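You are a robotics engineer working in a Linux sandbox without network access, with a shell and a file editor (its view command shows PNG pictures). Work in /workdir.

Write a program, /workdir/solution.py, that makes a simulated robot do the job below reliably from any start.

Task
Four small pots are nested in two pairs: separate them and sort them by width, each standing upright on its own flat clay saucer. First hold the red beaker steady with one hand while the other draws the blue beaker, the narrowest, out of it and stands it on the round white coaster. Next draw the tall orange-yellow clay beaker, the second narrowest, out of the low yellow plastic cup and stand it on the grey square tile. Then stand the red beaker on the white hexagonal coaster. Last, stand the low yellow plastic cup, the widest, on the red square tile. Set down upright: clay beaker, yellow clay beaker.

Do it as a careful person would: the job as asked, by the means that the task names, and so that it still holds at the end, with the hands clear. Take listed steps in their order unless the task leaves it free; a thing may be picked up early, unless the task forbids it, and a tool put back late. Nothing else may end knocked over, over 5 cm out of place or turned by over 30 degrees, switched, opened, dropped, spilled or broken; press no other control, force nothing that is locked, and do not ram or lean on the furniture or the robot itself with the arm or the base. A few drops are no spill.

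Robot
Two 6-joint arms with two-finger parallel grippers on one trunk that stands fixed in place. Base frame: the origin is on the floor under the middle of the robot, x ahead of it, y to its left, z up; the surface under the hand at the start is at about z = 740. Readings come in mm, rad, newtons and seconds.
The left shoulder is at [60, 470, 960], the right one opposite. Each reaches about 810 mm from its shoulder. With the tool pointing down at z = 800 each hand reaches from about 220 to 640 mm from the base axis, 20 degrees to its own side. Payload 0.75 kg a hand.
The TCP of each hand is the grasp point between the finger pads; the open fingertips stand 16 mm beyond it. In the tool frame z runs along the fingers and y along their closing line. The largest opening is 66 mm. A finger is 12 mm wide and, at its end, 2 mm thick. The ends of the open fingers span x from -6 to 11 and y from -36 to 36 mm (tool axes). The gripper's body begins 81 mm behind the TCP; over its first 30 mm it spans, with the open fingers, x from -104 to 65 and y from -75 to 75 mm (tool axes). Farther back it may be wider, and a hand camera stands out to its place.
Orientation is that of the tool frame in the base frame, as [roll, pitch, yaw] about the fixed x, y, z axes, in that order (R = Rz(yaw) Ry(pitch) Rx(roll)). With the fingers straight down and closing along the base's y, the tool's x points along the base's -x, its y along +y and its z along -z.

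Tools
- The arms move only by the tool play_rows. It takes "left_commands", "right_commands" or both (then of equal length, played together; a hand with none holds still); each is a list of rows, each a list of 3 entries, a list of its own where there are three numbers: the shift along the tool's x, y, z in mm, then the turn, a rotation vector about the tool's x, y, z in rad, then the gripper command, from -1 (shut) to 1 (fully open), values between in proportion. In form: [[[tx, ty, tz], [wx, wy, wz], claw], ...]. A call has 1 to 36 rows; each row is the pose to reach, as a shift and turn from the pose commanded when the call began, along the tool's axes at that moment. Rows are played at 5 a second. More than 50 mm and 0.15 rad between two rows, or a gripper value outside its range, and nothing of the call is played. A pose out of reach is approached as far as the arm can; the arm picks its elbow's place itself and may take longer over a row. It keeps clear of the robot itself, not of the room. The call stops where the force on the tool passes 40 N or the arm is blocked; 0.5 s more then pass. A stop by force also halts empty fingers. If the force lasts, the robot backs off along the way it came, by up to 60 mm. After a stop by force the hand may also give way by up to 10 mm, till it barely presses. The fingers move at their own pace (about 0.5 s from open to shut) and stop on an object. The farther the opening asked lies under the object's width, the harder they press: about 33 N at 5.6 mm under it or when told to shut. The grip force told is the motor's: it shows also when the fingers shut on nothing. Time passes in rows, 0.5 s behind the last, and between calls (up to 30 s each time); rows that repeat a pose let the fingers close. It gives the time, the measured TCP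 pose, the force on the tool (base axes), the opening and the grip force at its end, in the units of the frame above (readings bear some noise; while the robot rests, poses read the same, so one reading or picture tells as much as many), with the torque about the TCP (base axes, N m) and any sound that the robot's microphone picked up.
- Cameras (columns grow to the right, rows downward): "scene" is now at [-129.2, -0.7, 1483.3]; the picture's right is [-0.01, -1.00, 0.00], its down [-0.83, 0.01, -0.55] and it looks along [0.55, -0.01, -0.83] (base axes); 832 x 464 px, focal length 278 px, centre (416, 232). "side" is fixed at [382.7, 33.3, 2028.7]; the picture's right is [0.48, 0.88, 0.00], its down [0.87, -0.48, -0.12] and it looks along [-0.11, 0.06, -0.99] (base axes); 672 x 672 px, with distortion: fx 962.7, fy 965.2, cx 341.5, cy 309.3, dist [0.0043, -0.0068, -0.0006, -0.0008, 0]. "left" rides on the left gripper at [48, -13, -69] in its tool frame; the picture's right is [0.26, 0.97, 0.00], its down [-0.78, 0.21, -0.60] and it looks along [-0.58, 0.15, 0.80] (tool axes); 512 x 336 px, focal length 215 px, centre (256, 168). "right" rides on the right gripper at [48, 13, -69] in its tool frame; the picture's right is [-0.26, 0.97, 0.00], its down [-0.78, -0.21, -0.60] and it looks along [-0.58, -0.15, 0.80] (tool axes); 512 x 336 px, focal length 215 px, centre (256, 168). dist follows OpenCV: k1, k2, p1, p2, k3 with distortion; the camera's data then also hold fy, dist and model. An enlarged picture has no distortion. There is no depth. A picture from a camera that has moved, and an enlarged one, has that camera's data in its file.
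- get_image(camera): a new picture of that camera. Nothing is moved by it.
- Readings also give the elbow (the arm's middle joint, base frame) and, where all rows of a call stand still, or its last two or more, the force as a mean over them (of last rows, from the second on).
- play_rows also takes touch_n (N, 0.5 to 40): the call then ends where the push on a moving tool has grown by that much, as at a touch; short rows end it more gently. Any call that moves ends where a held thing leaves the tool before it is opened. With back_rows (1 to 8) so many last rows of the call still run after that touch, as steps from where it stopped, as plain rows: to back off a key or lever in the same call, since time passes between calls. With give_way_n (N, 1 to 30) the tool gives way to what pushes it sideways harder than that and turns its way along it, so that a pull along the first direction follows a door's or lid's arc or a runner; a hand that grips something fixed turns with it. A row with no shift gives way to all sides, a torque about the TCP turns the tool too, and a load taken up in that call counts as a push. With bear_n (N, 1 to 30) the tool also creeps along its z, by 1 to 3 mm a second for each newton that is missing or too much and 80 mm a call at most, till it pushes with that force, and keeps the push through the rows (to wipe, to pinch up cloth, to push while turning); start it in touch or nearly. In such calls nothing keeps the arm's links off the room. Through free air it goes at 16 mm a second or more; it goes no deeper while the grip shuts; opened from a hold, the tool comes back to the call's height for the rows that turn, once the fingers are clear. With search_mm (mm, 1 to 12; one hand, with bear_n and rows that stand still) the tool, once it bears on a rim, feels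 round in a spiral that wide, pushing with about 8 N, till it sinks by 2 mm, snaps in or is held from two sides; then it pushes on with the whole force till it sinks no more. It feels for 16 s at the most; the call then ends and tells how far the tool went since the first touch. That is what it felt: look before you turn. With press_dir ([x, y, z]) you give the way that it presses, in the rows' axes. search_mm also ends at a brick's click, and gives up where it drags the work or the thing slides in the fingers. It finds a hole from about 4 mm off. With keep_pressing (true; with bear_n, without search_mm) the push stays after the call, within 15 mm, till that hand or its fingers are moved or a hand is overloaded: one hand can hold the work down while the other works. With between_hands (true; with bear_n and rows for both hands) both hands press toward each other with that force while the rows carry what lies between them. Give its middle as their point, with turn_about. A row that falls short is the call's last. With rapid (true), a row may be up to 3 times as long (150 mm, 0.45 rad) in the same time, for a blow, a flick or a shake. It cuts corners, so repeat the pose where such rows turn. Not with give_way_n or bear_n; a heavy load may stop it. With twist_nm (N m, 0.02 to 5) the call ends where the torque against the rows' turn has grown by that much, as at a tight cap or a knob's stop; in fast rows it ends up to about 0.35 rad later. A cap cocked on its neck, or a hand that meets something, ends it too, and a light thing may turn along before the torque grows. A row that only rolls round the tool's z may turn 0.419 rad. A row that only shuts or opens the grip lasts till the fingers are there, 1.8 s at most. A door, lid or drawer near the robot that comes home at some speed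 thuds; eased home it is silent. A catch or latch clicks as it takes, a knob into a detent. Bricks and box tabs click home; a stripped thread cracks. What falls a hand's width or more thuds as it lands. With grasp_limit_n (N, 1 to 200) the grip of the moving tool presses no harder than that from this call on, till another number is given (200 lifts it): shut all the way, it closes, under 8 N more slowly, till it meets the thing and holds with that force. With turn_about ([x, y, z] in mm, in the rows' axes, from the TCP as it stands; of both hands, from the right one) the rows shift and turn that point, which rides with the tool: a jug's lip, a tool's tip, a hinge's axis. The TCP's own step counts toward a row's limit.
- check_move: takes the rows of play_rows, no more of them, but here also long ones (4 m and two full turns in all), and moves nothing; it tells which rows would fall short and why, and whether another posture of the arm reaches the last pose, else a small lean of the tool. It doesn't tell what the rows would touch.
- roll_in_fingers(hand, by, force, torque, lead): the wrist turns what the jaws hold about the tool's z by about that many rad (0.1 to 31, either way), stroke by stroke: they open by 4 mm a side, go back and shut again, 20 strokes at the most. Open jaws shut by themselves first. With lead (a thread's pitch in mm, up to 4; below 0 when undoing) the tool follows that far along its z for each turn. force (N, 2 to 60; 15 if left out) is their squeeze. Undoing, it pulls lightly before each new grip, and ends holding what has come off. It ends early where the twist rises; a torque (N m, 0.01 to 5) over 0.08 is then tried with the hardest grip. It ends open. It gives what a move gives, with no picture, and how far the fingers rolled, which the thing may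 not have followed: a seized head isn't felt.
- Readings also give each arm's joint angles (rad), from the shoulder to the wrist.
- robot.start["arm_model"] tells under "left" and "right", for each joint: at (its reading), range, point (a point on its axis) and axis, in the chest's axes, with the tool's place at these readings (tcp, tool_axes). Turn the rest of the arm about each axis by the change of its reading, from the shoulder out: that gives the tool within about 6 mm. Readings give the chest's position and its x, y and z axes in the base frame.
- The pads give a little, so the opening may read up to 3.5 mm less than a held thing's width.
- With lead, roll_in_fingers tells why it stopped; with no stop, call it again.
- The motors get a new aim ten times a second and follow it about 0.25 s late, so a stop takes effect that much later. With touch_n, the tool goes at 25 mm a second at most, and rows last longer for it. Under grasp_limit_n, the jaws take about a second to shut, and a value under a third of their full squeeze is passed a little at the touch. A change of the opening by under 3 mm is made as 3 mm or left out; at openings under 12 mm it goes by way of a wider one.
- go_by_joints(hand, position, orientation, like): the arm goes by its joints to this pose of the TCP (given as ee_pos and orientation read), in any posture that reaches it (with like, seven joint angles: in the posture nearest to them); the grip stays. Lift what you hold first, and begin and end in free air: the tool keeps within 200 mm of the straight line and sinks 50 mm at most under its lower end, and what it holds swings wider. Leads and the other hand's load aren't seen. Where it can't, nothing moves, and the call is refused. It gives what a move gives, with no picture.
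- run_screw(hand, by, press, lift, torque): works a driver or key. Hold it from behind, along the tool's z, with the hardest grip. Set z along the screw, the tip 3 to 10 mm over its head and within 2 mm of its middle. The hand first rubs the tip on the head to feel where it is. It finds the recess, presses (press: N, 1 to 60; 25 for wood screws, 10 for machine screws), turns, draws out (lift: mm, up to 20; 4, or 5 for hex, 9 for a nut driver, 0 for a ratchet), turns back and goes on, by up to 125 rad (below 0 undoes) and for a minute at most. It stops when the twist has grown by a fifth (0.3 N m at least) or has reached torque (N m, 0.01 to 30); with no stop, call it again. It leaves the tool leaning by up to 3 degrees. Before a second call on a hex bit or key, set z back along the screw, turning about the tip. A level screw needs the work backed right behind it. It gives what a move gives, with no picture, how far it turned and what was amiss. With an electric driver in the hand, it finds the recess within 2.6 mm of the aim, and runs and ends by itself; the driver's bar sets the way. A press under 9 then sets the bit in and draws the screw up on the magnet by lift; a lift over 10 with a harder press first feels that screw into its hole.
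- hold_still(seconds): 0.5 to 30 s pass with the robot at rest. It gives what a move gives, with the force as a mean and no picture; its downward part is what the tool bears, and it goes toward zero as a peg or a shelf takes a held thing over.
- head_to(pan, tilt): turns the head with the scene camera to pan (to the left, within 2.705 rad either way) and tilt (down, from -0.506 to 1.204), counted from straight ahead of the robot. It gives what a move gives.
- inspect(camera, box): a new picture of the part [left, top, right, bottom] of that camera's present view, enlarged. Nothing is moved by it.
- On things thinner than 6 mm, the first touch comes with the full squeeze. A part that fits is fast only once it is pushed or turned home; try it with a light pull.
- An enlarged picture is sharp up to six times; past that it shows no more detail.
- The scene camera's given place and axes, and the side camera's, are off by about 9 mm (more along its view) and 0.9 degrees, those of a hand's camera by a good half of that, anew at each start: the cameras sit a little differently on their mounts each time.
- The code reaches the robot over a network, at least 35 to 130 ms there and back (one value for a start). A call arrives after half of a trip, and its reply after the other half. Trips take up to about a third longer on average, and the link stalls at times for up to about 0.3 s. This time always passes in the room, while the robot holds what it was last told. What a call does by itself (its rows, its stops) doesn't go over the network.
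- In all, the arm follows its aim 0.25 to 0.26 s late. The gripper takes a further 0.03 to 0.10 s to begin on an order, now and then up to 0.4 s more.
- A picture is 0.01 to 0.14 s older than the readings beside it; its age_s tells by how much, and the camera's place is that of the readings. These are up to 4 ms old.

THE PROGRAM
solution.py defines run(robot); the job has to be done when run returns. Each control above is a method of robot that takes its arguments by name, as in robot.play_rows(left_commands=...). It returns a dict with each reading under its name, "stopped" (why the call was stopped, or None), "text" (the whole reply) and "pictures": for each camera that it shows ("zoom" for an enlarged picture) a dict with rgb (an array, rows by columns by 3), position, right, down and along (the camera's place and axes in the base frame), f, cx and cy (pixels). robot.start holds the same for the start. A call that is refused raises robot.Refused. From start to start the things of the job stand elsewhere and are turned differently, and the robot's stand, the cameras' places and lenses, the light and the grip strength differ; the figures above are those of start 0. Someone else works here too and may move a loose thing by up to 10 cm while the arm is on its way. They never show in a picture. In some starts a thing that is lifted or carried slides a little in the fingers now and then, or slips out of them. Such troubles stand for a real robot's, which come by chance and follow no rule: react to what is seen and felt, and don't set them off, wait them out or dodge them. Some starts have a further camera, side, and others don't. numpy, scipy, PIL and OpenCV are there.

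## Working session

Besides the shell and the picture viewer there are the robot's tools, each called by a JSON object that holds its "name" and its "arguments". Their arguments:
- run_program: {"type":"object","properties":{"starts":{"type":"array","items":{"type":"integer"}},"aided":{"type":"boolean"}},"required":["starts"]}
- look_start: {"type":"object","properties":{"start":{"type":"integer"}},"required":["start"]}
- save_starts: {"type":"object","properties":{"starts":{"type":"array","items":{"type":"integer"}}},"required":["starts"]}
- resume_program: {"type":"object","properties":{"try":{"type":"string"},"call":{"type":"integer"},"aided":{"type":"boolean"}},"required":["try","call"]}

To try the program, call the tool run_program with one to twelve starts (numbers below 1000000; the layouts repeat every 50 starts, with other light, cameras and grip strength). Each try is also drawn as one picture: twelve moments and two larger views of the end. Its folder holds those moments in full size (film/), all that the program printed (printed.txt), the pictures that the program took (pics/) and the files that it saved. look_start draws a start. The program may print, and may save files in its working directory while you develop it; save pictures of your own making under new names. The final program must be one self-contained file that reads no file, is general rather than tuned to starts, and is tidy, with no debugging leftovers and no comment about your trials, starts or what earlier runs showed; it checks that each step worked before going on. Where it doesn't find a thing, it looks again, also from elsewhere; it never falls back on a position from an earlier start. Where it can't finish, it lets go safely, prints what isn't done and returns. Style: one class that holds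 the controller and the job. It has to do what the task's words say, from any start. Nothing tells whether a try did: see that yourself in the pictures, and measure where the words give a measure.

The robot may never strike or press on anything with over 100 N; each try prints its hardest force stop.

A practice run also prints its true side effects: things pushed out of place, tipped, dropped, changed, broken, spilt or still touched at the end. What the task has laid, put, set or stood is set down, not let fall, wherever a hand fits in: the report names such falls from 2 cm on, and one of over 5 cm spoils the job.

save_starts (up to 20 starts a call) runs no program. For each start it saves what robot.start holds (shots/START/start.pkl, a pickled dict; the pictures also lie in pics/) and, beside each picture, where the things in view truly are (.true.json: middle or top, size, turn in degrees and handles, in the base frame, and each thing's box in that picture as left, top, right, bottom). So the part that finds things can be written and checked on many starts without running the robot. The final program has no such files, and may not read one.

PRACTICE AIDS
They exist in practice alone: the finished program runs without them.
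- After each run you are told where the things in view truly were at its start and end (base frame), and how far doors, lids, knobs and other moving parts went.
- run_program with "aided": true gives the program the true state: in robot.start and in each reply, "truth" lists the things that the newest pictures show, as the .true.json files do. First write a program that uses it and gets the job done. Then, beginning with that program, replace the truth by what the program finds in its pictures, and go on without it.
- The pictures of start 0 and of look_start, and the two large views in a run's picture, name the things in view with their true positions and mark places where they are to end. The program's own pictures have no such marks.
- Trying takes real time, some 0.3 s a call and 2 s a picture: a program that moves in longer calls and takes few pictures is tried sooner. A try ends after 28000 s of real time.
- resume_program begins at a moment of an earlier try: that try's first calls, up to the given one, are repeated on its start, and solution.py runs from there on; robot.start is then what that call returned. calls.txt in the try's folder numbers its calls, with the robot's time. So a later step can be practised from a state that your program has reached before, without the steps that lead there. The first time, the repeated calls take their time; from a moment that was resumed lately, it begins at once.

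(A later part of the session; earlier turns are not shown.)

```bash
cd /workdir; cp sorter.py sorter_027.py; sed -n 330,700p sorter.py
```

```text
    view.signal = {**signal, "tile": signal["red"], "round": white, "hexagon": white, "grey": light / 0.25}
    view.paint["tile"] = view.paint["red"]
    view.paint["round"] = view.paint["hexagon"] = (white > 0.35) & (blue > 0.08) & ~painted
    robot = (((blue > 0.12) & ((light < -0.45) | (arms == 2))) | (light < np.where(arms, -0.35, -1.0))) & ~painted
    view.hidden = morph(morph(robot, cv2.MORPH_OPEN, 7) | view.covered, cv2.MORPH_DILATE, 5)
    wood = (np.abs(red) < 0.11) & (np.abs(blue) < 0.2) & (light > -0.75) & (light < 0.6)
    view.wood = morph(morph(wood, cv2.MORPH_CLOSE, 3) & ~view.hidden, cv2.MORPH_ERODE, 7)
    grey = (np.abs(light + 0.1) < 0.35) & (np.abs(blue - 0.07) < 0.11) & (red < 0.03)
    view.paint["grey"], view.light = grey & plain(light, view.wood), light
    return view


def plain(light, wood):
    """The parts of a picture that have much less pattern than the wood."""
    rough = cv2.GaussianBlur(np.abs(light - cv2.GaussianBlur(light, (0, 0), 2)), (0, 0), 2)
    usual = np.median(rough[wood]) if wood.any() else 0.0
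    return morph(morph(rough < 0.65 * usual, cv2.MORPH_OPEN, 13), cv2.MORPH_DILATE, 15)


def clutter_front(view):
    """The x from which on other wares stand: just behind the long front edge of their boards in a top view."""
    start = STRIP[0, 0] - AREA[0, 0]
    rises = (view.light[start + 4:] - view.light[start:-4] > 0.15) & ~view.hidden[start + 4:]
    return STRIP[0, 0] + rises.sum(1).argmax() + 12


def grain(light, mask):
    """The fine pattern of the masked pixels, at even contrast."""
    mask = mask.astype(np.float32)

    def mean(image, sigma):
        return cv2.GaussianBlur(image * mask, (0, 0), sigma) / (cv2.GaussianBlur(mask, (0, 0), sigma) + 1e-4)

    detail = mean(light, 1.0) - mean(light, 5.0)
    return detail * mask / np.sqrt(mean(detail ** 2, 12.0) + 2e-5)


def match_patches(pattern, mask, reference, half, reach):
    """Pixels of patches in a pattern, and where each fits the reference best, to a fraction of a pixel."""
    pairs = []
    for row, column in product(*(range(half, size - half, half) for size in mask.shape)):
        window = np.s_[row - half:row + half, column - half:column + half]
        if not mask[row, column] or mask[window].mean() < 0.7:
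            continue
        top, left = max(row - half - reach, 0), max(column - half - reach, 0)
        scores = cv2.matchTemplate(reference[top:row + half + reach, left:column + half + reach], pattern[window],
                                   cv2.TM_CCORR) / ((pattern[window] ** 2).sum() + 1e-6)
        i, j = np.unravel_index(scores.argmax(), scores.shape)
        if scores[i, j] > 0.3 and 0 < i < scores.shape[0] - 1 and 0 < j < scores.shape[1] - 1:
            peak = [(a - c) / (2 * (a - 2 * b + c) - 1e-9)
                    for a, b, c in (scores[i, j - 1:j + 2], scores[i - 1:i + 2, j])]
            pairs.append([column, row, left + half + j + peak[0], top + half + i + peak[1]])
    pairs = np.array(pairs, float).reshape(-1, 4)
    return pairs[:, :2].copy(), pairs[:, 2:].copy()


def outline(view, points, count):
    """Evenly spaced points round the outline of a convex body, and their outward normals in the picture."""
    pixels = project(view, points)
    first = cv2.convexHull(pixels.astype(np.float32), returnPoints=False)[:, 0]
    second = np.roll(first, -1)
    edges = pixels[second] - pixels[first]
    lengths = np.linalg.norm(edges, axis=1) + 1e-9
    ends = np.cumsum(lengths)
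    marks = (np.arange(count) + 0.5) * ends[-1] / count
    index = np.searchsorted(ends, marks)
    back = ((ends[index] - marks) / lengths[index])[:, None]
    normals = (edges / lengths[:, None])[index][:, ::-1] * [1, -1]
    return points[first[index]] * back + points[second[index]] * (1 - back), normals


def find_edges(signal, pixels, normals, scale, reach):
    """Where along each normal the signal falls most steeply (in mm, at `scale` pixels per mm), and by how much."""
    offsets = np.arange(-reach - 2, reach + 2.01, 0.25)
    profiles = sample(signal, pixels[:, None] + (normals * scale[:, None])[:, None] * offsets[:, None])
    falls = -gaussian_filter1d(profiles, 3, axis=1, order=1)[:, 8:-8] * 10
    best = (falls * np.exp(-0.5 * (offsets[8:-8] / (1.2 * reach)) ** 2)).argmax(1)
    return offsets[8:-8][best], falls[np.arange(len(best)), best]


def finger_outline(side, width):
    """Corners of a finger's end as the hand camera sees it, from its back over the tip to its pad."""
    corners = np.array([[12.1, 10.1, -4.16], [8.55, 0.16, 15.84], [-1.9, 0.16, 15.84], [-12.05, 2.81, -14.16]])
    return (corners + [0, width / 2, 0]) * [1, side, 1]


class PotSorter:
    """Holds the robot, what is known of the bench, and the job."""

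    def __init__(self, robot):
        self.robot = robot
        self.readings = robot.start
        self.arms = {hand: self.read_arm(hand) for hand in SIDE}
        self.calibration, self.covariance = np.zeros(len(SPREAD)), np.diag(SPREAD ** 2)
        self.calibrated = False
        self.wood = {}          # the colour of the bench in each camera
        self.scene = None       # the scene camera's whole view, with its pose as read
        self.map = None         # top view of the bench that the hand pictures are matched against
        self.bench = None       # the newest top view
        self.back = None        # the x at which the free part of the bench ends
        self.poses = {}         # pose of the foot of each thing that has been found
        self.lifted = set()     # the pots that have been lifted and not set down: carried or dropped
        self.setbacks = []      # the poses of the tools at each trouble since a step last worked

    # ------------------------------------------------------------ the arms

    def read_arm(self, hand):
        model = self.readings["arm_model"][hand]
        points = np.array(model["point"]) + self.readings["chest position"]
        upper = points[3] - points[1]
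        lean = np.arctan2(upper[:2] @ np.cross(model["axis"][1], UP)[:2], upper[2]) - model["at"][1]
        side = SIDE[hand]
        axes = Rotation.from_matrix([[-0.256 * side, -0.776, -0.577], [0.967, -0.205 * side, -0.153 * side],
                                     [0, -0.597, 0.802]]).as_matrix()
        return Record(shoulder=points[1], upper=np.linalg.norm(upper), lean=lean,
                      forearm=np.linalg.norm(points[5] - points[3]),
                      hand=np.linalg.norm(np.subtract(model["tcp"], model["point"][5])),
                      limits=np.array(model["range"])[JOINTS], camera=make_pose([47.8, 12.7 * side, -69.5], axes),
                      opening=OPEN, load=None, grip=None, rescues=0)

    def joints(self, hand):
        return np.array(self.readings[hand + "_joint angles"])[JOINTS]

    def bias(self, hand, calibration=None):
        """What has to be added to the joint readings to get the true angles."""
        calibration = self.calibration if calibration is None else calibration
        return calibration[OFFSET[hand]] + calibration[SLACK[hand]]

    def forward(self, hand, q):
        """Tool pose and elbow position for joint angles."""
        arm, side = self.arms[hand], SIDE[hand]
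        waist = about_z(side * q[0])
        elbow = arm.shoulder + waist @ about_y(q[1] + arm.lean) @ UP * arm.upper
        forearm = waist @ about_y(q[1] + q[2])
        tool = forearm @ about_z(side * q[3]) @ about_y(q[4]) @ about_z(side * q[5])
        return make_pose(elbow + forearm[:, 2] * arm.forearm + tool[:, 2] * arm.hand, tool), elbow

    def inverse(self, hand, pose):
        """Joint angles, elbow up and wrist bent down, for a tool pose or the nearest one within reach."""
        arm, side = self.arms[hand], SIDE[hand]
        wrist = pose[:3, 3] - pose[:3, 2] * arm.hand - arm.shoulder
        cosine = (wrist @ wrist - arm.upper ** 2 - arm.forearm ** 2) / (2 * arm.upper * arm.forearm)
        bend = np.arccos(np.clip(cosine, -1, 1))
        upper = (np.arctan2(np.hypot(*wrist[:2]), wrist[2])
                 - np.arctan2(arm.forearm * np.sin(bend), arm.upper + arm.forearm * np.cos(bend)))
        heading = np.arctan2(wrist[1], wrist[0])
        rest = (about_z(heading) @ about_y(upper + bend)).T @ pose[:3, :3]
        return np.array([side * heading, upper - arm.lean, bend + arm.lean, side * np.arctan2(rest[1, 2], rest[0, 2]),
                         np.arccos(np.clip(rest[2, 2], -1, 1)), side * np.arctan2(rest[2, 1], -rest[2, 0])])

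    def tool(self, hand, calibration=None):
        """Where the tool truly is."""
        return self.forward(hand, self.joints(hand) + self.bias(hand, calibration))[0]

    def play(self, hand, targets):
        """Run an arm through joint readings.

        The commands lead each joint by what its friction takes, and end without that lead, so that it doesn't creep on.
        """
        def load(q):
            return SHOULDER_LOAD * (0.77 * np.sin(q[1] + arm.lean) + 0.38 * np.sin(q[1] + q[2]))

        arm, before = self.arms[hand], self.joints(hand)
        commands, last, lead = [], before, np.zeros(6)
        for q in targets + targets[-1:] * 2:
            friction = FRICTION + load(q)
            lead = np.clip(lead + np.clip(10 * (q - last), -0.025, 0.025), -friction, friction)
            commands.append(q - load(q) + lead)
            last = q
        origin = np.linalg.inv(self.forward(hand, before - load(before))[0])
        rows = [origin @ self.forward(hand, q)[0] for q in commands + [last - load(last)]]
        claw = 2 * arm.opening / OPEN - 1
        rows = [[row[:3, 3].tolist(), turn_between(np.eye(4), row).tolist(), claw] for row in rows]
        self.readings = self.robot.play_rows(**{hand + "_commands": rows})
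        self.loosen(hand, np.linalg.norm(self.joints(hand) - before))
        if self.readings["stopped"]:
            raise Trouble(f"the {hand} arm was stopped: {self.readings['stopped']}")

    def loosen(self, hand, travel):
        """The farther an arm has moved, the less is known of the slack in its joints."""
        kept = np.ones(len(self.calibration))
        kept[SLACK[hand]] = np.exp(-travel / 0.8)
        self.calibration *= kept
        self.covariance *= np.outer(kept, kept)
        self.covariance[SLACK[hand], SLACK[hand]] += np.diag(PLAY ** 2 * (1 - kept[SLACK[hand]] ** 2))

    def between(self, hand, first, second, shares):
        """Poses on the straight line between two. Where the shortest turn would jerk a joint, all turn evenly."""
        start, end = self.inverse(hand, first), self.inverse(hand, second)
        poses = [blend(first, second, share) for share in shares]
        if np.abs(end - start).max() > 1.5:
            shortest = [self.inverse(hand, blend(first, second, share)) for share in np.linspace(0, 1, 9)]
            if np.abs(np.diff(shortest, axis=0)).max() > 0.7:
                for pose, share in zip(poses, shares):
                    pose[:3, :3] = self.forward(hand, start + share * (end - start))[0][:3, :3]
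        return poses

    def route(self, hand, first, second, speed):
        """Poses a row apart from one pose to another, easing in and out."""
        coarse = self.between(hand, first, second, np.linspace(0, 1, 9))
        angle = 8 * max(np.linalg.norm(turn_between(*pair)) for pair in zip(coarse, coarse[1:]))
        seconds = max(np.linalg.norm(second[:3, 3] - first[:3, 3]) / speed, angle / 0.4)
        shares = np.linspace(0, 1, int(seconds * 5) + 2)[1:]
        return self.between(hand, first, second, shares - 0.03 * np.sin(2 * np.pi * shares))

    def move(self, hand, *poses, speed=120.0):
        """Go straight from pose to pose."""
        path = [step for pair in zip([self.tool(hand), *poses], poses) for step in self.route(hand, *pair, speed)]
        targets = [self.inverse(hand, pose) - self.bias(hand) for pose in path]
        for part in np.array_split(targets, len(targets) // 33 + 1):
            self.play(hand, list(part))

    def settle(self, hand, pose):
        """Work off what friction has left of the way to a pose; the last bit with the wrist, which sticks least."""
        wrist = make_pose(-self.arms[hand].hand * UP)
        for _ in range(6):
            tool = self.tool(hand)
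            error = (pose[:3, 3] - tool[:3, 3]) @ tool[:3, :3]
            if (np.abs(error) < [1.2, 0.7, 3.0]).all():
                return
            target = pose
            if (np.abs(error) < [6.0, 5.0, 3.0]).all():
                target = tool @ wrist @ make_pose(0, turn(np.cross(UP, error) / -wrist[2, 3])) @ np.linalg.inv(wrist)
            self.play(hand, [self.inverse(hand, target) - self.bias(hand)])

    def set_fingers(self, hand, opening):
        self.arms[hand].opening = opening
        row = [[0, 0, 0], [0, 0, 0], 2 * opening / OPEN - 1]
        self.readings = self.robot.play_rows(**{hand + "_commands": [row] * 5})

    def travel(self, hand, pose):
        """Go to a pose by way of a height at which nothing on the bench can be met."""
        self.move(hand, raised(self.tool(hand)), raised(pose), pose)

    def park(self, hand):
        """Put a hand aside, out of the scene camera's view of the bench."""
        pose = self.parking(hand)
        if np.linalg.norm(self.tool(hand)[:3, 3] - pose[:3, 3]) > 30:
            self.travel(hand, pose)

    # ------------------------------------------------------------ the cameras

    def zoom(self, point, focal):
        """An enlarged scene picture round a point."""
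        size = np.array(self.scene.rgb.shape[1::-1])
        half = size / 2 * self.scene.f / focal
        centre = np.clip(project(self.scene, np.asarray(point, float)), half, size - half)
        box = np.r_[centre - half, centre + half].round().astype(int).tolist()
        view = make_view(self.robot.inspect(camera="scene", box=box)["pictures"]["zoom"])
        return seen_from(view, view.pose @ small_pose(self.calibration[SCENE]))

    def read_scene(self, view):
        """Read the colours of a view of the scene camera, minding where the arms are in it."""
        arms = np.zeros(view.covered.shape, np.uint8)
        for hand, arm in self.arms.items():
            tool, elbow = self.forward(hand, self.joints(hand) + self.bias(hand))
            forearm = np.linspace(place(tool, -arm.hand * UP), elbow, 15)
            balls = np.r_[body(tool, self.readings[hand + "_width"]), np.c_[forearm, np.full(15, 30)]]
            for index, ball in enumerate(balls):
                centre, size = project(view, ball[:3]), (ball[3] + 5) * view.f / depth(view, ball[:3])
                cv2.circle(arms, centre.astype(int).tolist(), int(size), 1 if index < FINGER_BALLS else 2, -1)
        return read_colours(view, self.wood["scene"], arms)

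    def bench_view(self):
        """A top view of the whole bench."""
        (near, right), (far, left) = AREA
        spots = product(near + (far - near) * np.array([0.26, 0.66]), right + (left - right) * np.array([0.27, 0.73]))
        view = top_view([self.zoom([x, y, BENCH], 1350) for x, y in spots])
        self.wood["scene"] = wood_colour(view)
        return self.read_scene(view)

    def camera(self, hand, calibration=None):
        calibration = self.calibration if calibration is None else calibration
        return self.tool(hand, calibration) @ self.arms[hand].camera @ small_pose(calibration[MOUNT[hand]])

    def hand_view(self, hand):
        """A hand camera's picture, placed by the wood grain in it where enough of that shows."""
        view = make_view(self.robot.get_image(camera=hand)["pictures"][hand], self.camera(hand))
        for side in (-1, 1):
            corners = project(view, place(self.tool(hand), finger_outline(side, self.readings[hand + "_width"])))
            corners[[0, 3]] += 12 * (corners[[0, 3]] - corners[[1, 2]])
            view.covered |= cv2.fillPoly(np.zeros(view.covered.shape, np.uint8), [corners.astype(np.int32)], 1) > 0
        if hand not in self.wood:
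            self.wood[hand] = wood_colour(view)
        read_colours(view, self.wood[hand])
        view.matched = self.match_grain(hand, view)
        view.hand, view.doubt = hand, 1.0 if view.matched else 4.0
        return seen_from(view, self.camera(hand))

    def match_grain(self, hand, view):
        """Improve the calibration so that the bench in a hand picture lies on the map. Tells whether it did."""
        def map_points(pixels, calibration):
            correction = self.scene.pose @ small_pose(calibration[SCENE]) @ np.linalg.inv(self.scene.pose)
            return on_level(seen_from(self.map, correction @ self.map.pose), pixels, BENCH)

        def residuals(calibration):
            seen = on_level(seen_from(view, self.camera(hand, calibration)), pixels, BENCH)
            return ((seen - map_points(found, calibration))[:, :2] / noise).ravel()

        estimate, grid = self.calibration, pixel_grid(self.map.wood.shape)
        rough = np.trace(self.covariance[OFFSET[hand], OFFSET[hand]]) > np.radians(2) ** 2
        for half, reach, scale in [(20, 45, 4.0), (16, 10, 2.0), (14, 3, 1.0)][0 if rough else 1:]:
            placed, ground = seen_from(view, self.camera(hand, estimate)), map_points(grid, estimate)
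            distance = np.linalg.norm(ground - placed.pose[:3, 3], axis=2)
            blur = depth(placed, ground) * distance / (view.f * (placed.pose[2, 3] - BENCH))
            source = project(placed, ground)
            mask = (sample(view.wood, source) > 0.9) & (depth(placed, ground) > 10) & (blur < 3.5)
            patches, found = match_patches(grain(sample(view.light, source), mask), mask, self.map.grain, half, reach)
            if len(patches) < 12:
                return False
            if reach > 3:
                agree = cv2.estimateAffine2D(patches, found, ransacReprojThreshold=scale + 1, maxIters=3000)[1][:, 0]
                patches, found = patches[agree > 0], found[agree > 0]
            columns, rows = patches.astype(int).T
            pixels, noise = source[rows, columns], np.outer(distance[rows, columns] / 200 + 0.3, [0.5, 1.0])
            estimate, covariance = robust_fit(residuals, estimate, self.calibration, self.covariance, scale)
        close = (np.abs(residuals(estimate)).reshape(-1, 2) < 1.2).all(1)
        if close.sum() < 12 or close.mean() < 0.6:
            return False
        self.calibration, self.covariance = estimate, covariance
        return True

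    def match_fingers(self, hand, views):
        """Find how a hand camera sits on its mount from the outline of the open fingers. Tells whether it did."""
        def mounted(calibration):
            return seen_from(views[0], self.arms[hand].camera @ small_pose(calibration[MOUNT[hand]]))

        def residuals(calibration):
            return ((project(mounted(calibration), points) - edges) * normals).sum(1)[strong] / 1.5

        points, along = [], []
        for side in (-1, 1):
            corners = finger_outline(side, OPEN)
            for first, second, count in zip(corners, corners[1:], (14, 6, 16)):
                points += [first + share * (second - first) for share in np.linspace(0.2, 0.8, count)]
                along += [side * (second - first) / 100] * count
        points, along = np.array(points), np.array(along)
        light = np.mean([view.rgb.mean(2) for view in views], 0)
        dark = -light / np.percentile(light, 80)
        estimate, view = self.calibration.copy(), mounted(self.calibration)
        normals = (project(view, points + along) - project(view, points))[:, ::-1] * [-1, 1]
        normals /= np.linalg.norm(normals, axis=1)[:, None]
        shifts = np.array(list(product(np.arange(-15, 15.1, 1.5), repeat=3)))
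        tried = project(view, points - shifts[:, None] @ view.pose[:3, :3].T)
        contrast = np.minimum(sample(dark, tried - 4 * normals) - sample(dark, tried + 4 * normals), 0.3)
        estimate[MOUNT[hand]][:3] += shifts[contrast.sum(1).argmax()]
        for reach in (3.0, 2.0, 1.0):
            pixels = project(mounted(estimate), points)
            offsets, falls = find_edges(dark, pixels, normals, np.full(len(points), 2.0), reach)
            edges, strong = pixels + 2 * offsets[:, None] * normals, falls > 0.12
            estimate, covariance = robust_fit(residuals, estimate, self.calibration, self.covariance, reach)
        if (np.abs(residuals(estimate)) < 0.7).sum() < 0.7 * len(points):
            return False
        self.calibration, self.covariance = estimate, covariance
        return True

    def calibrate(self):
        """Map the bench, then let each hand look at it from several postures."""
        self.calibration, self.covariance, self.wood = np.zeros(len(SPREAD)), np.diag(SPREAD ** 2), {}
        self.readings = self.robot.head_to(pan=0.08, tilt=0.95)
        self.scene = make_view(self.robot.get_image(camera="scene")["pictures"]["scene"])
        self.map = self.bench_view()
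        self.map.grain = grain(self.map.light, self.map.wood)
        postures = [(340, 200, 0.0, 0.0), (380, 150, 1.4, 0.3), (340, 80, 0.9, 0.6), (400, 130, -0.4, -0.1),
                    (330, 140, 0.5, 0.0), (420, 220, 1.2, 0.2), (300, 100, 0.2, 0.3)]
        for hand, side in SIDE.items():
            views = []
            for x, aside, heading, tilt in postures:
                self.travel(hand, pointing(np.array([x, 40 - side * aside, TRAVEL_HEIGHT]), side * heading, tilt))
                views.append(self.hand_view(hand))
                if sum(view.matched for view in views) >= 4 and self.match_fingers(hand, views):
```

```bash
cd /workdir && sed -n 700,1050p sorter.py
```

```text
                if sum(view.matched for view in views) >= 4 and self.match_fingers(hand, views):
                    break
            else:
                raise Trouble(f"the {hand} hand could not be calibrated")
            self.park(hand)
        self.calibrated = True

    # ------------------------------------------------------------ finding things

    def visible(self, name, view, points, normals):
        """Which points of a thing's outline a view shows."""
        pixels, scale = project(view, points), view.f / depth(view, points)
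        probes = pixels[:, None] + (normals * scale[:, None])[:, None] * np.array([[-2.5], [0], [2.5]])
        clear = (sample(view.hidden, probes, 1) < 0.5).all(1)
        foreign = np.any([view.paint[pot] for pot in POTS], 0) & ~view.paint[name]
        clear &= sample(foreign, probes)[:, 0] < 0.5
        behind = on_level(view, probes[:, 2], BENCH + SAUCER_HEIGHT)
        for other in SAUCERS.keys() & self.poses.keys() - {name}:
            if view.paint[other] is view.paint[name]:
                clear &= ((np.linalg.norm(behind - self.poses[other][:3, 3], axis=1) > radius(other) + 5)
                          | (sample(view.paint[other], probes)[:, 2] < 0.5))
        toward = view.pose[:3, 3] - points
        toward /= np.linalg.norm(toward, axis=1)[:, None]
        rays = points[:, None] + toward[:, None] * np.arange(0, 150, 1.5)[:, None]
        rays = np.where(((rays - view.pose[:3, 3]) * toward[:, None]).sum(2)[..., None] < 0, rays, view.pose[:3, 3])
        for other in POTS.keys() & self.poses.keys() - {name}:
            clear &= distance_to_pot(other, self.poses[other], rays).min(1) > 1.5
        return clear

    def fit(self, name, pose, views, spread, reach=10.0):
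        """Fit a thing's outline in some views, from a pose that is uncertain by `spread` (shifts, then turns).

        Gives the pose, how many outlines' worth of it the views show, which share of that lies on edges,
        and the nudge that makes a hand's view agree with the others.
        """
        def moved(step):
            return make_pose(pivot + step[:3], turn(step[3:6])) @ shifted(pose, -pivot)

        def nudged(view, step):
            return seen_from(view, shifted(view.pose, view.doubt * step[6:]))

        def residuals(step):
            return np.concatenate([((project(nudged(view, step), place(moved(step), local)) - edges) * weights).sum(1)
                                   for view, local, edges, weights in matches]) / noise

        step, count, noise, shape, pivot = np.zeros(9), 96, 3.0, surface(name), middle(name, pose)
        prior = np.diag(np.r_[np.maximum(spread, 1e-5), 1, 1, 1] ** 2)
        for reach in (reach, reach * 0.6, 3.0, 2.0, 2.0):
            matches, shown = [], 0
            for view in views:
                placed = nudged(view, step)
                points, normals = outline(placed, place(moved(step), shape), count)
                clear = self.visible(name, placed, points, normals)
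                if not clear.any():
                    continue
                points, normals = points[clear], normals[clear]
                pixels, scale = project(placed, points), view.f / depth(placed, points)
                offsets, falls = find_edges(view.signal[name], pixels, normals, scale, reach)
                edges, weights = pixels + (offsets * scale)[:, None] * normals, normals / scale[:, None]
                inside = sample(view.signal[name], [edges - mm * scale[:, None] * normals for mm in (1.2, 2.5)])
                good = (falls > 0.25) & ((inside.max(0) > 0.5) | (name in SAUCERS))
                matches.append((view, place(np.linalg.inv(moved(step)), points[good]), edges[good], weights[good]))
                shown += clear.sum()
            if sum(len(match[1]) for match in matches) < 6:
                return Record(pose=pose, shown=shown / count, support=0.0, nudge=np.zeros(3))
            step = robust_fit(residuals, step, np.zeros(9), prior, reach / 2 / noise)[0]
        return Record(pose=moved(step), shown=shown / count, nudge=step[6:],
                      support=(np.abs(residuals(step)) * noise < 1.5).sum() / shown)

    def fit_resting(self, name, pose, views, reach=10.0):
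        """Fit a thing at rest. Unless it leans, it can only have slid or turned on the bench."""
        if pose[2, 2] > STRAIGHT:
            spread = [12, 12, 0, 0, 0, 0.2 * (name in SAUCERS)]
        elif abs(pose[2, 2]) < 0.01:
            spread = [12, 12, 3, 0, 0, 0.2]
        else:
            spread = [12, 12, 4, 0.15, 0.15, 0.15]
        return self.fit(name, pose, views, spread, reach)

    def adopt(self, name, result, views):
        """Take over what a fit has found."""
        self.poses[name] = result.pose
        for view in views:
            if view.hand:
                tool = self.tool(view.hand)
                self.calibration[SLACK[view.hand]] += (self.inverse(view.hand, shifted(tool, view.doubt * result.nudge))
                                                       - self.inverse(view.hand, tool))
                view.pose = self.camera(view.hand)

    def best_spots(self, name, pose, view, box, count):
        """Slide a thing's outline over a box (left, top, right, bottom) of a top view; the best poses and scores."""
        points, normals = outline(view, place(pose, surface(name)), 48)
        anchor, margin = project(view, pose[:3, 3]), 150
        signal = np.pad(np.where(view.hidden, np.nan, view.signal[name]), margin, constant_values=np.nan)
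        left, top = np.maximum(box[:2], 0).astype(int) + margin
        right, bottom = np.minimum(box[2:], view.hidden.shape[::-1]).astype(int) + margin
        scores = 0
        for offset, normal in zip(project(view, points) - anchor, normals):
            inner, outer = (signal[top + j:bottom + j:2, left + i:right + i:2] for i, j in
                            np.clip(offset + [-2.5 * normal, 2.5 * normal], -margin, margin).round().astype(int))
            scores = scores + np.nan_to_num(np.clip(inner - outer, -0.3, 0.6))
        scores, spots = np.array(scores, np.float32), []
        for _ in range(count * (scores.size > 0)):
            row, column = np.unravel_index(scores.argmax(), scores.shape)
            pixel = np.array([left + 2 * column, top + 2 * row], float) - margin
            spots.append((scores[row, column], make_pose(on_level(view, pixel, pose[2, 3]), pose[:3, :3])))
            scores[max(row - 10, 0):row + 10, max(column - 10, 0):column + 10] = -np.inf
        return spots

    def attitudes(self, name, pixel, view, leans):
        """Poses of a pot at rest with its middle at a pixel and its axis leaning any way by one of some angles."""
        poses = [make_pose(0, leaning(direction, lean)) for lean in leans
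                 for direction in np.linspace(0, 2 * np.pi, 1 + int(15 * np.sin(lean) ** 0.7), endpoint=False)]
        point = on_level(view, pixel, BENCH + 30)
        return [self.grounded(name, shifted(pose, point - middle(name, pose)), view) for pose in poses]

    def guesses(self, name, view, leans):
        """Likely poses of a thing in a top view."""
        spots = []
        if name in SAUCERS:
            for angle in np.arange(0, 2 * np.pi / SAUCERS[name].corners, 0.14):
                pose = make_pose([*AREA.mean(0), BENCH], about_z(angle))
                spots += self.best_spots(name, pose, view, np.r_[0, 0, view.hidden.shape[::-1]], 15)
            spots = [(score * self.filled(name, pose, view, view.paint[name]), pose) for score, pose in spots]
        else:
            paint = morph(view.paint[name], cv2.MORPH_OPEN, 3)
            _, _, stats, blobs = cv2.connectedComponentsWithStats(paint.astype(np.uint8))
            for blob in blobs[1:][stats[1:, cv2.CC_STAT_AREA] > 120]:
                for pose in self.attitudes(name, blob, view, leans):
                    anchor = project(view, pose[:3, 3])
                    spots += self.best_spots(name, pose, view, np.r_[anchor - 70, anchor + 70], 2)
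        return [pose for _, pose in sorted(spots, key=lambda spot: -spot[0])[:8]]

    def near(self, pose, names, distance):
        """Whether any of some things is known to be within a distance of a pose."""
        return any(apart(pose, self.poses[name]) < distance for name in names if name in self.poses)

    def grounded(self, name, pose, view):
        """A pot's pose, slid along the line of sight till the pot rests on what is under it."""
        level = BENCH
        if pose[2, 2] > STRAIGHT:
            level += SAUCER_HEIGHT * self.near(pose, SAUCERS, 30)
        outer = POTS[name].outer
        if pose[2, 2] > 0.9 and outer in self.poses and self.upright(outer) and apart(pose, self.poses[outer]) < 9:
            level = self.poses[outer][2, 3] + POTS[outer].floor
        level += pose[2, 3] - place(pose, surface(name))[:, 2].min()
        return make_pose(on_level(view, project(view, pose[:3, 3]), level), pose[:3, :3])

    def filled(self, name, pose, view, mask):
        """The share of the visible inside of a thing's outline that a mask covers."""
        points = outline(view, place(pose, surface(name)), 32)[0]
        points = np.vstack([points.mean(0) + share * (points - points.mean(0)) for share in (0.3, 0.55, 0.8)])
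        clear = self.visible(name, view, points, np.zeros((len(points), 2)))
        return sample(mask, project(view, points))[0][clear].mean() if clear.sum() > 5 else 1.0

    def candidates(self, name, view):
        """Places where a top view may show a thing, with scores.

        It speaks for a pot if it stands in another or on a saucer. Pots that lean or lie count only if none stands,
        and less while none has been dropped. Among the other wares at the back, only a very good fit counts.
        """
        found = []
        for leans, weight in LEANS:
            weight *= 1.0 if leans == [0] or self.lifted else 0.8
            for pose in self.guesses(name, view, leans):
                result = self.fit_resting(name, pose, [view], 5.0)
                score = weight * result.support * min(result.shown / 0.6, 1)
                score *= self.filled(name, result.pose, view, view.paint[name]) ** 0.5
                if result.support > 0.6 and result.shown > 0.3 and score > 0.4 + 0.35 * (pose[0, 3] > self.back):
                    if name in POTS and leans == [0] and self.grounded(name, result.pose, view)[2, 3] > BENCH + 1:
                        score += 0.25
                    found.append(Record(name=name, pose=result.pose, score=score))
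            if name in SAUCERS or any(candidate.score > 0.85 for candidate in found):
                break
        return found

    def search(self, view):
        """Look for all that is missing in a top view, the outer pots first. No two saucers can lie at one place."""
        for names in (("red", "yellow"), ("blue", "orange"), SAUCERS):
            found = [candidate for name in names if name not in self.poses for candidate in self.candidates(name, view)]
            for best in sorted(found, key=lambda candidate: -candidate.score):
                taken = best.name in SAUCERS and self.near(best.pose, SAUCERS, 45)
                if best.name not in self.poses and not taken:
                    self.poses[best.name] = best.pose

    def track(self, name, views):
        """Correct the pose of a thing at rest. Tells whether it is still about where it was."""
        result = self.fit_resting(name, self.poses[name], views)
        if result.shown > 0.12 and result.support < 0.55:
            return False
        if result.shown > 0.3:
            self.adopt(name, result, views)
        return True

    def resting(self):
        """The names of the things that have been found and are not being carried, outer pots first."""
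        carried = [arm.load for arm in self.arms.values()]
        return [name for name in (*reversed(POTS), *SAUCERS) if name in self.poses and name not in carried]

    def update(self, view):
        """Check everything against a top view, and search it for what has moved or is missing."""
        for name in self.resting():
            loaded = name in SAUCERS and self.near(self.poses[name], POTS, 15)
            if not self.track(name, [view]) and not loaded:
                del self.poses[name]
        self.search(view)
        for name in self.resting() * 2:
            if name in POTS:
                self.poses[name] = self.grounded(name, self.poses[name], view)
            self.track(name, [view])

    def missing(self):
        return [name for name in THINGS if name not in self.poses]

    def survey(self):
        """Find everything on the bench, from above and, for what doesn't show there, with the hand cameras."""
        self.bench = self.bench_view()
        self.back = clutter_front(self.bench)
        self.update(self.bench)
        lookouts = [(260, 300, 0.0), (330, 200, 1.2), (260, 40, 0.0), (330, 120, 2.0), (340, 200, -0.8)]
        for hand, side in SIDE.items():
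            for x, aside, heading in lookouts:
                if self.missing():
                    point = np.array([x, 40 - side * aside, TRAVEL_HEIGHT + 40])
                    self.travel(hand, pointing(point, side * heading, 0.0))
                    self.search(read_colours(top_view([self.hand_view(hand)]), self.wood[hand]))
            self.park(hand)
        if self.missing():
            raise Trouble("could not find the " + " and the ".join(THINGS[name].label for name in self.missing()))

    def look(self, hand, name):
        """Views of a thing from a hand's camera and from the scene camera."""
        near = self.hand_view(hand)
        arm = self.arms[hand]
        if arm.load:
            self.poses[arm.load] = self.tool(hand) @ arm.grip
        return [near, self.read_scene(self.zoom(middle(name, self.poses[name]), 1650))]

    def hollowness(self, name, pose, views):
        """How clearly some views show a mouth, rather than a flat bottom, at the end of a pot taken for its top.

        On the camera's side of a mouth one looks deep into the pot, where it is dark.
        """
        def shade(shares):
            points = [end + share * radius(name) * turn(angle * axis) @ nearer
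                      for share in shares for angle in np.linspace(-0.8, 0.8, 9)]
            return np.median(sample(view.light, project(view, np.array(points)), np.nan))

        evidence, axis = 0.0, pose[:3, 2]
        for view, sign in product(views, (1, -1)):
            end = middle(name, pose) + sign * axis * height(name) / 2
            toward = unit(view.pose[:3, 3] - end)
            nearer, facing = unit(toward - axis * (axis @ toward)), sign * axis @ toward
            if facing > 0.35:
                contrast = np.nan_to_num(shade((-0.6, -0.7, -0.8)) - shade((0.3, 0.45, 0.6)) - 0.08)
                evidence += sign * facing * np.clip(contrast, -0.3, 0.3)
        return evidence

    def locate(self, name, views):
        """Find afresh how a pot stands or lies about where it was, from a hand's view and the scene camera's."""
        best, top_score = None, 0.6
        pixel = project(views[1], middle(name, self.poses[name]))
        for leans, weight in LEANS:
            for pose in self.attitudes(name, pixel, views[1], leans) if top_score < weight else []:
                result = self.fit_resting(name, pose, views)
                if result.shown > 0.3 and weight * result.support > top_score:
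                    best, top_score = result, weight * result.support
        if best is None:
            self.lose(name)
        self.adopt(name, best, views)
        hollowness = self.hollowness(name, best.pose, views) if best.pose[2, 2] < 0.5 else 1.0
        if abs(hollowness) < 0.03:
            raise Trouble(f"neither end of the {POTS[name].label} shows clearly")
        if hollowness < 0:
            self.poses[name] = best.pose @ make_pose(height(name) * UP, turn([np.pi, 0, 0]))
            self.track(name, views)

    def examine(self, name):
        """Take a close look at a pot, along its axis if it lies, so that one of its ends shows."""
        pose, looks = self.poses[name], []
        for hand, heading in product(SIDE, HEADINGS):
            ahead = about_z(heading)[:, 0]
            tool = pointing(middle(name, pose) * [1, 1, 0] - 110 * ahead + (BENCH + 115) * UP, heading, 0.0)
            cost = (max(self.strain(hand, tool), self.strain(hand, raised(tool))) + risk(self.gaps(body(tool), []))
                    + self.hiding(tool, pose[:3, 3]) + self.wariness(hand, tool)
                    + 10 * np.cross(ahead, pose[:3, 2])[2] ** 2)
            looks.append(Record(hand=hand, tool=tool, cost=cost))
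        best = min(looks, key=lambda look: look.cost)
        if best.cost == np.inf:
            raise Trouble(f"the {POTS[name].label} is out of reach")
        self.travel(best.hand, best.tool)
        self.locate(name, self.look(best.hand, name))
        self.park(best.hand)

    def upright(self, name):
        return self.poses[name][2, 2] > 0.96

    def nested(self, name):
        outer = POTS[name].outer
        return outer in self.poses and distance_to_pot(outer, self.poses[outer], self.poses[name][:3, 3]) < -2

    def unsorted(self):
        return [name for name in POTS if not self.is_sorted(name)]

    def is_sorted(self, name):
        saucer = POTS[name].saucer
        return (name not in self.lifted and {name, saucer} <= self.poses.keys() and self.upright(name)
                and not self.nested(name) and apart(self.poses[name], self.poses[saucer]) < 7)

    # ------------------------------------------------------------ planning

    def strain(self, hand, tool):
        """How awkward a pose is for an arm; infinite where it is out of reach."""
        arm = self.arms[hand]
        q = self.inverse(hand, tool) - self.bias(hand)
        stretch = np.linalg.norm(tool[:3, 3] - tool[:3, 2] * arm.hand - arm.shoulder) / (arm.upper + arm.forearm)
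        margin = np.minimum(q - arm.limits[:, 0], arm.limits[:, 1] - q).min()
        if stretch > 0.975 or margin < 0.035 or q[4] < 0.22:
            return np.inf
        excess = np.maximum([(stretch - 0.89) / 0.06, (0.15 - margin) / 0.1, (0.55 - q[4]) / 0.25], 0)
        return excess @ excess + 0.3 * q[3] ** 2 + 0.1 * q[5] ** 2

    def gaps(self, balls, spared):
        """The least gaps between some balls and each pot, the robot's stand, the back of the bench and its top."""
        points, sizes = balls[:, :3], balls[:, 3]
        back = max(self.back, *(self.poses[name][0, 3] + 50 for name in self.resting()))
        gaps = [distance_to_pot(name, self.poses[name], points) - sizes
                for name in self.resting() if name in POTS and name not in spared]
        gaps += [np.maximum(points[:, 0] - STAND_FRONT, points[:, 2] - STAND_TOP) - sizes,
                 np.maximum(back - points[:, 0], points[:, 2] - CLUTTER_TOP) - sizes,
                 2.5 * (points[:, 2] - sizes - BENCH - SAUCER_HEIGHT)]
        return np.min(gaps, 1)

    def contents(self, name):
        """The pots that stand in a pot."""
        return [pot for pot in POTS if POTS[pot].outer == name and pot in self.poses and self.nested(pot)]

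    def hiding(self, tool, point):
        """How much a gripper is in the way of the scene camera's view of a point."""
        balls, toward = body(tool)[FINGER_BALLS:], self.scene.pose[:3, 3] - point
        aside = np.linalg.norm(np.cross(balls[:, :3] - point, toward), axis=1) / np.linalg.norm(toward)
        return np.clip(1 - (aside - balls[:, 3]).min() / 50, 0, 1.5)

    def wariness(self, hand, tool):
        """How much a tool pose is like those at which troubles have kept coming."""
        return sum(4 * max(1 - np.linalg.norm(turn_between(tools[hand], tool)) / 0.7, 0)
                   for tools in self.setbacks[1:] if apart(tools[hand], tool) < 120)

    def parking(self, hand):
        return pointing(np.array([330, -430 * SIDE[hand], BENCH + 250]), 0.3 * SIDE[hand], 0.0)
```

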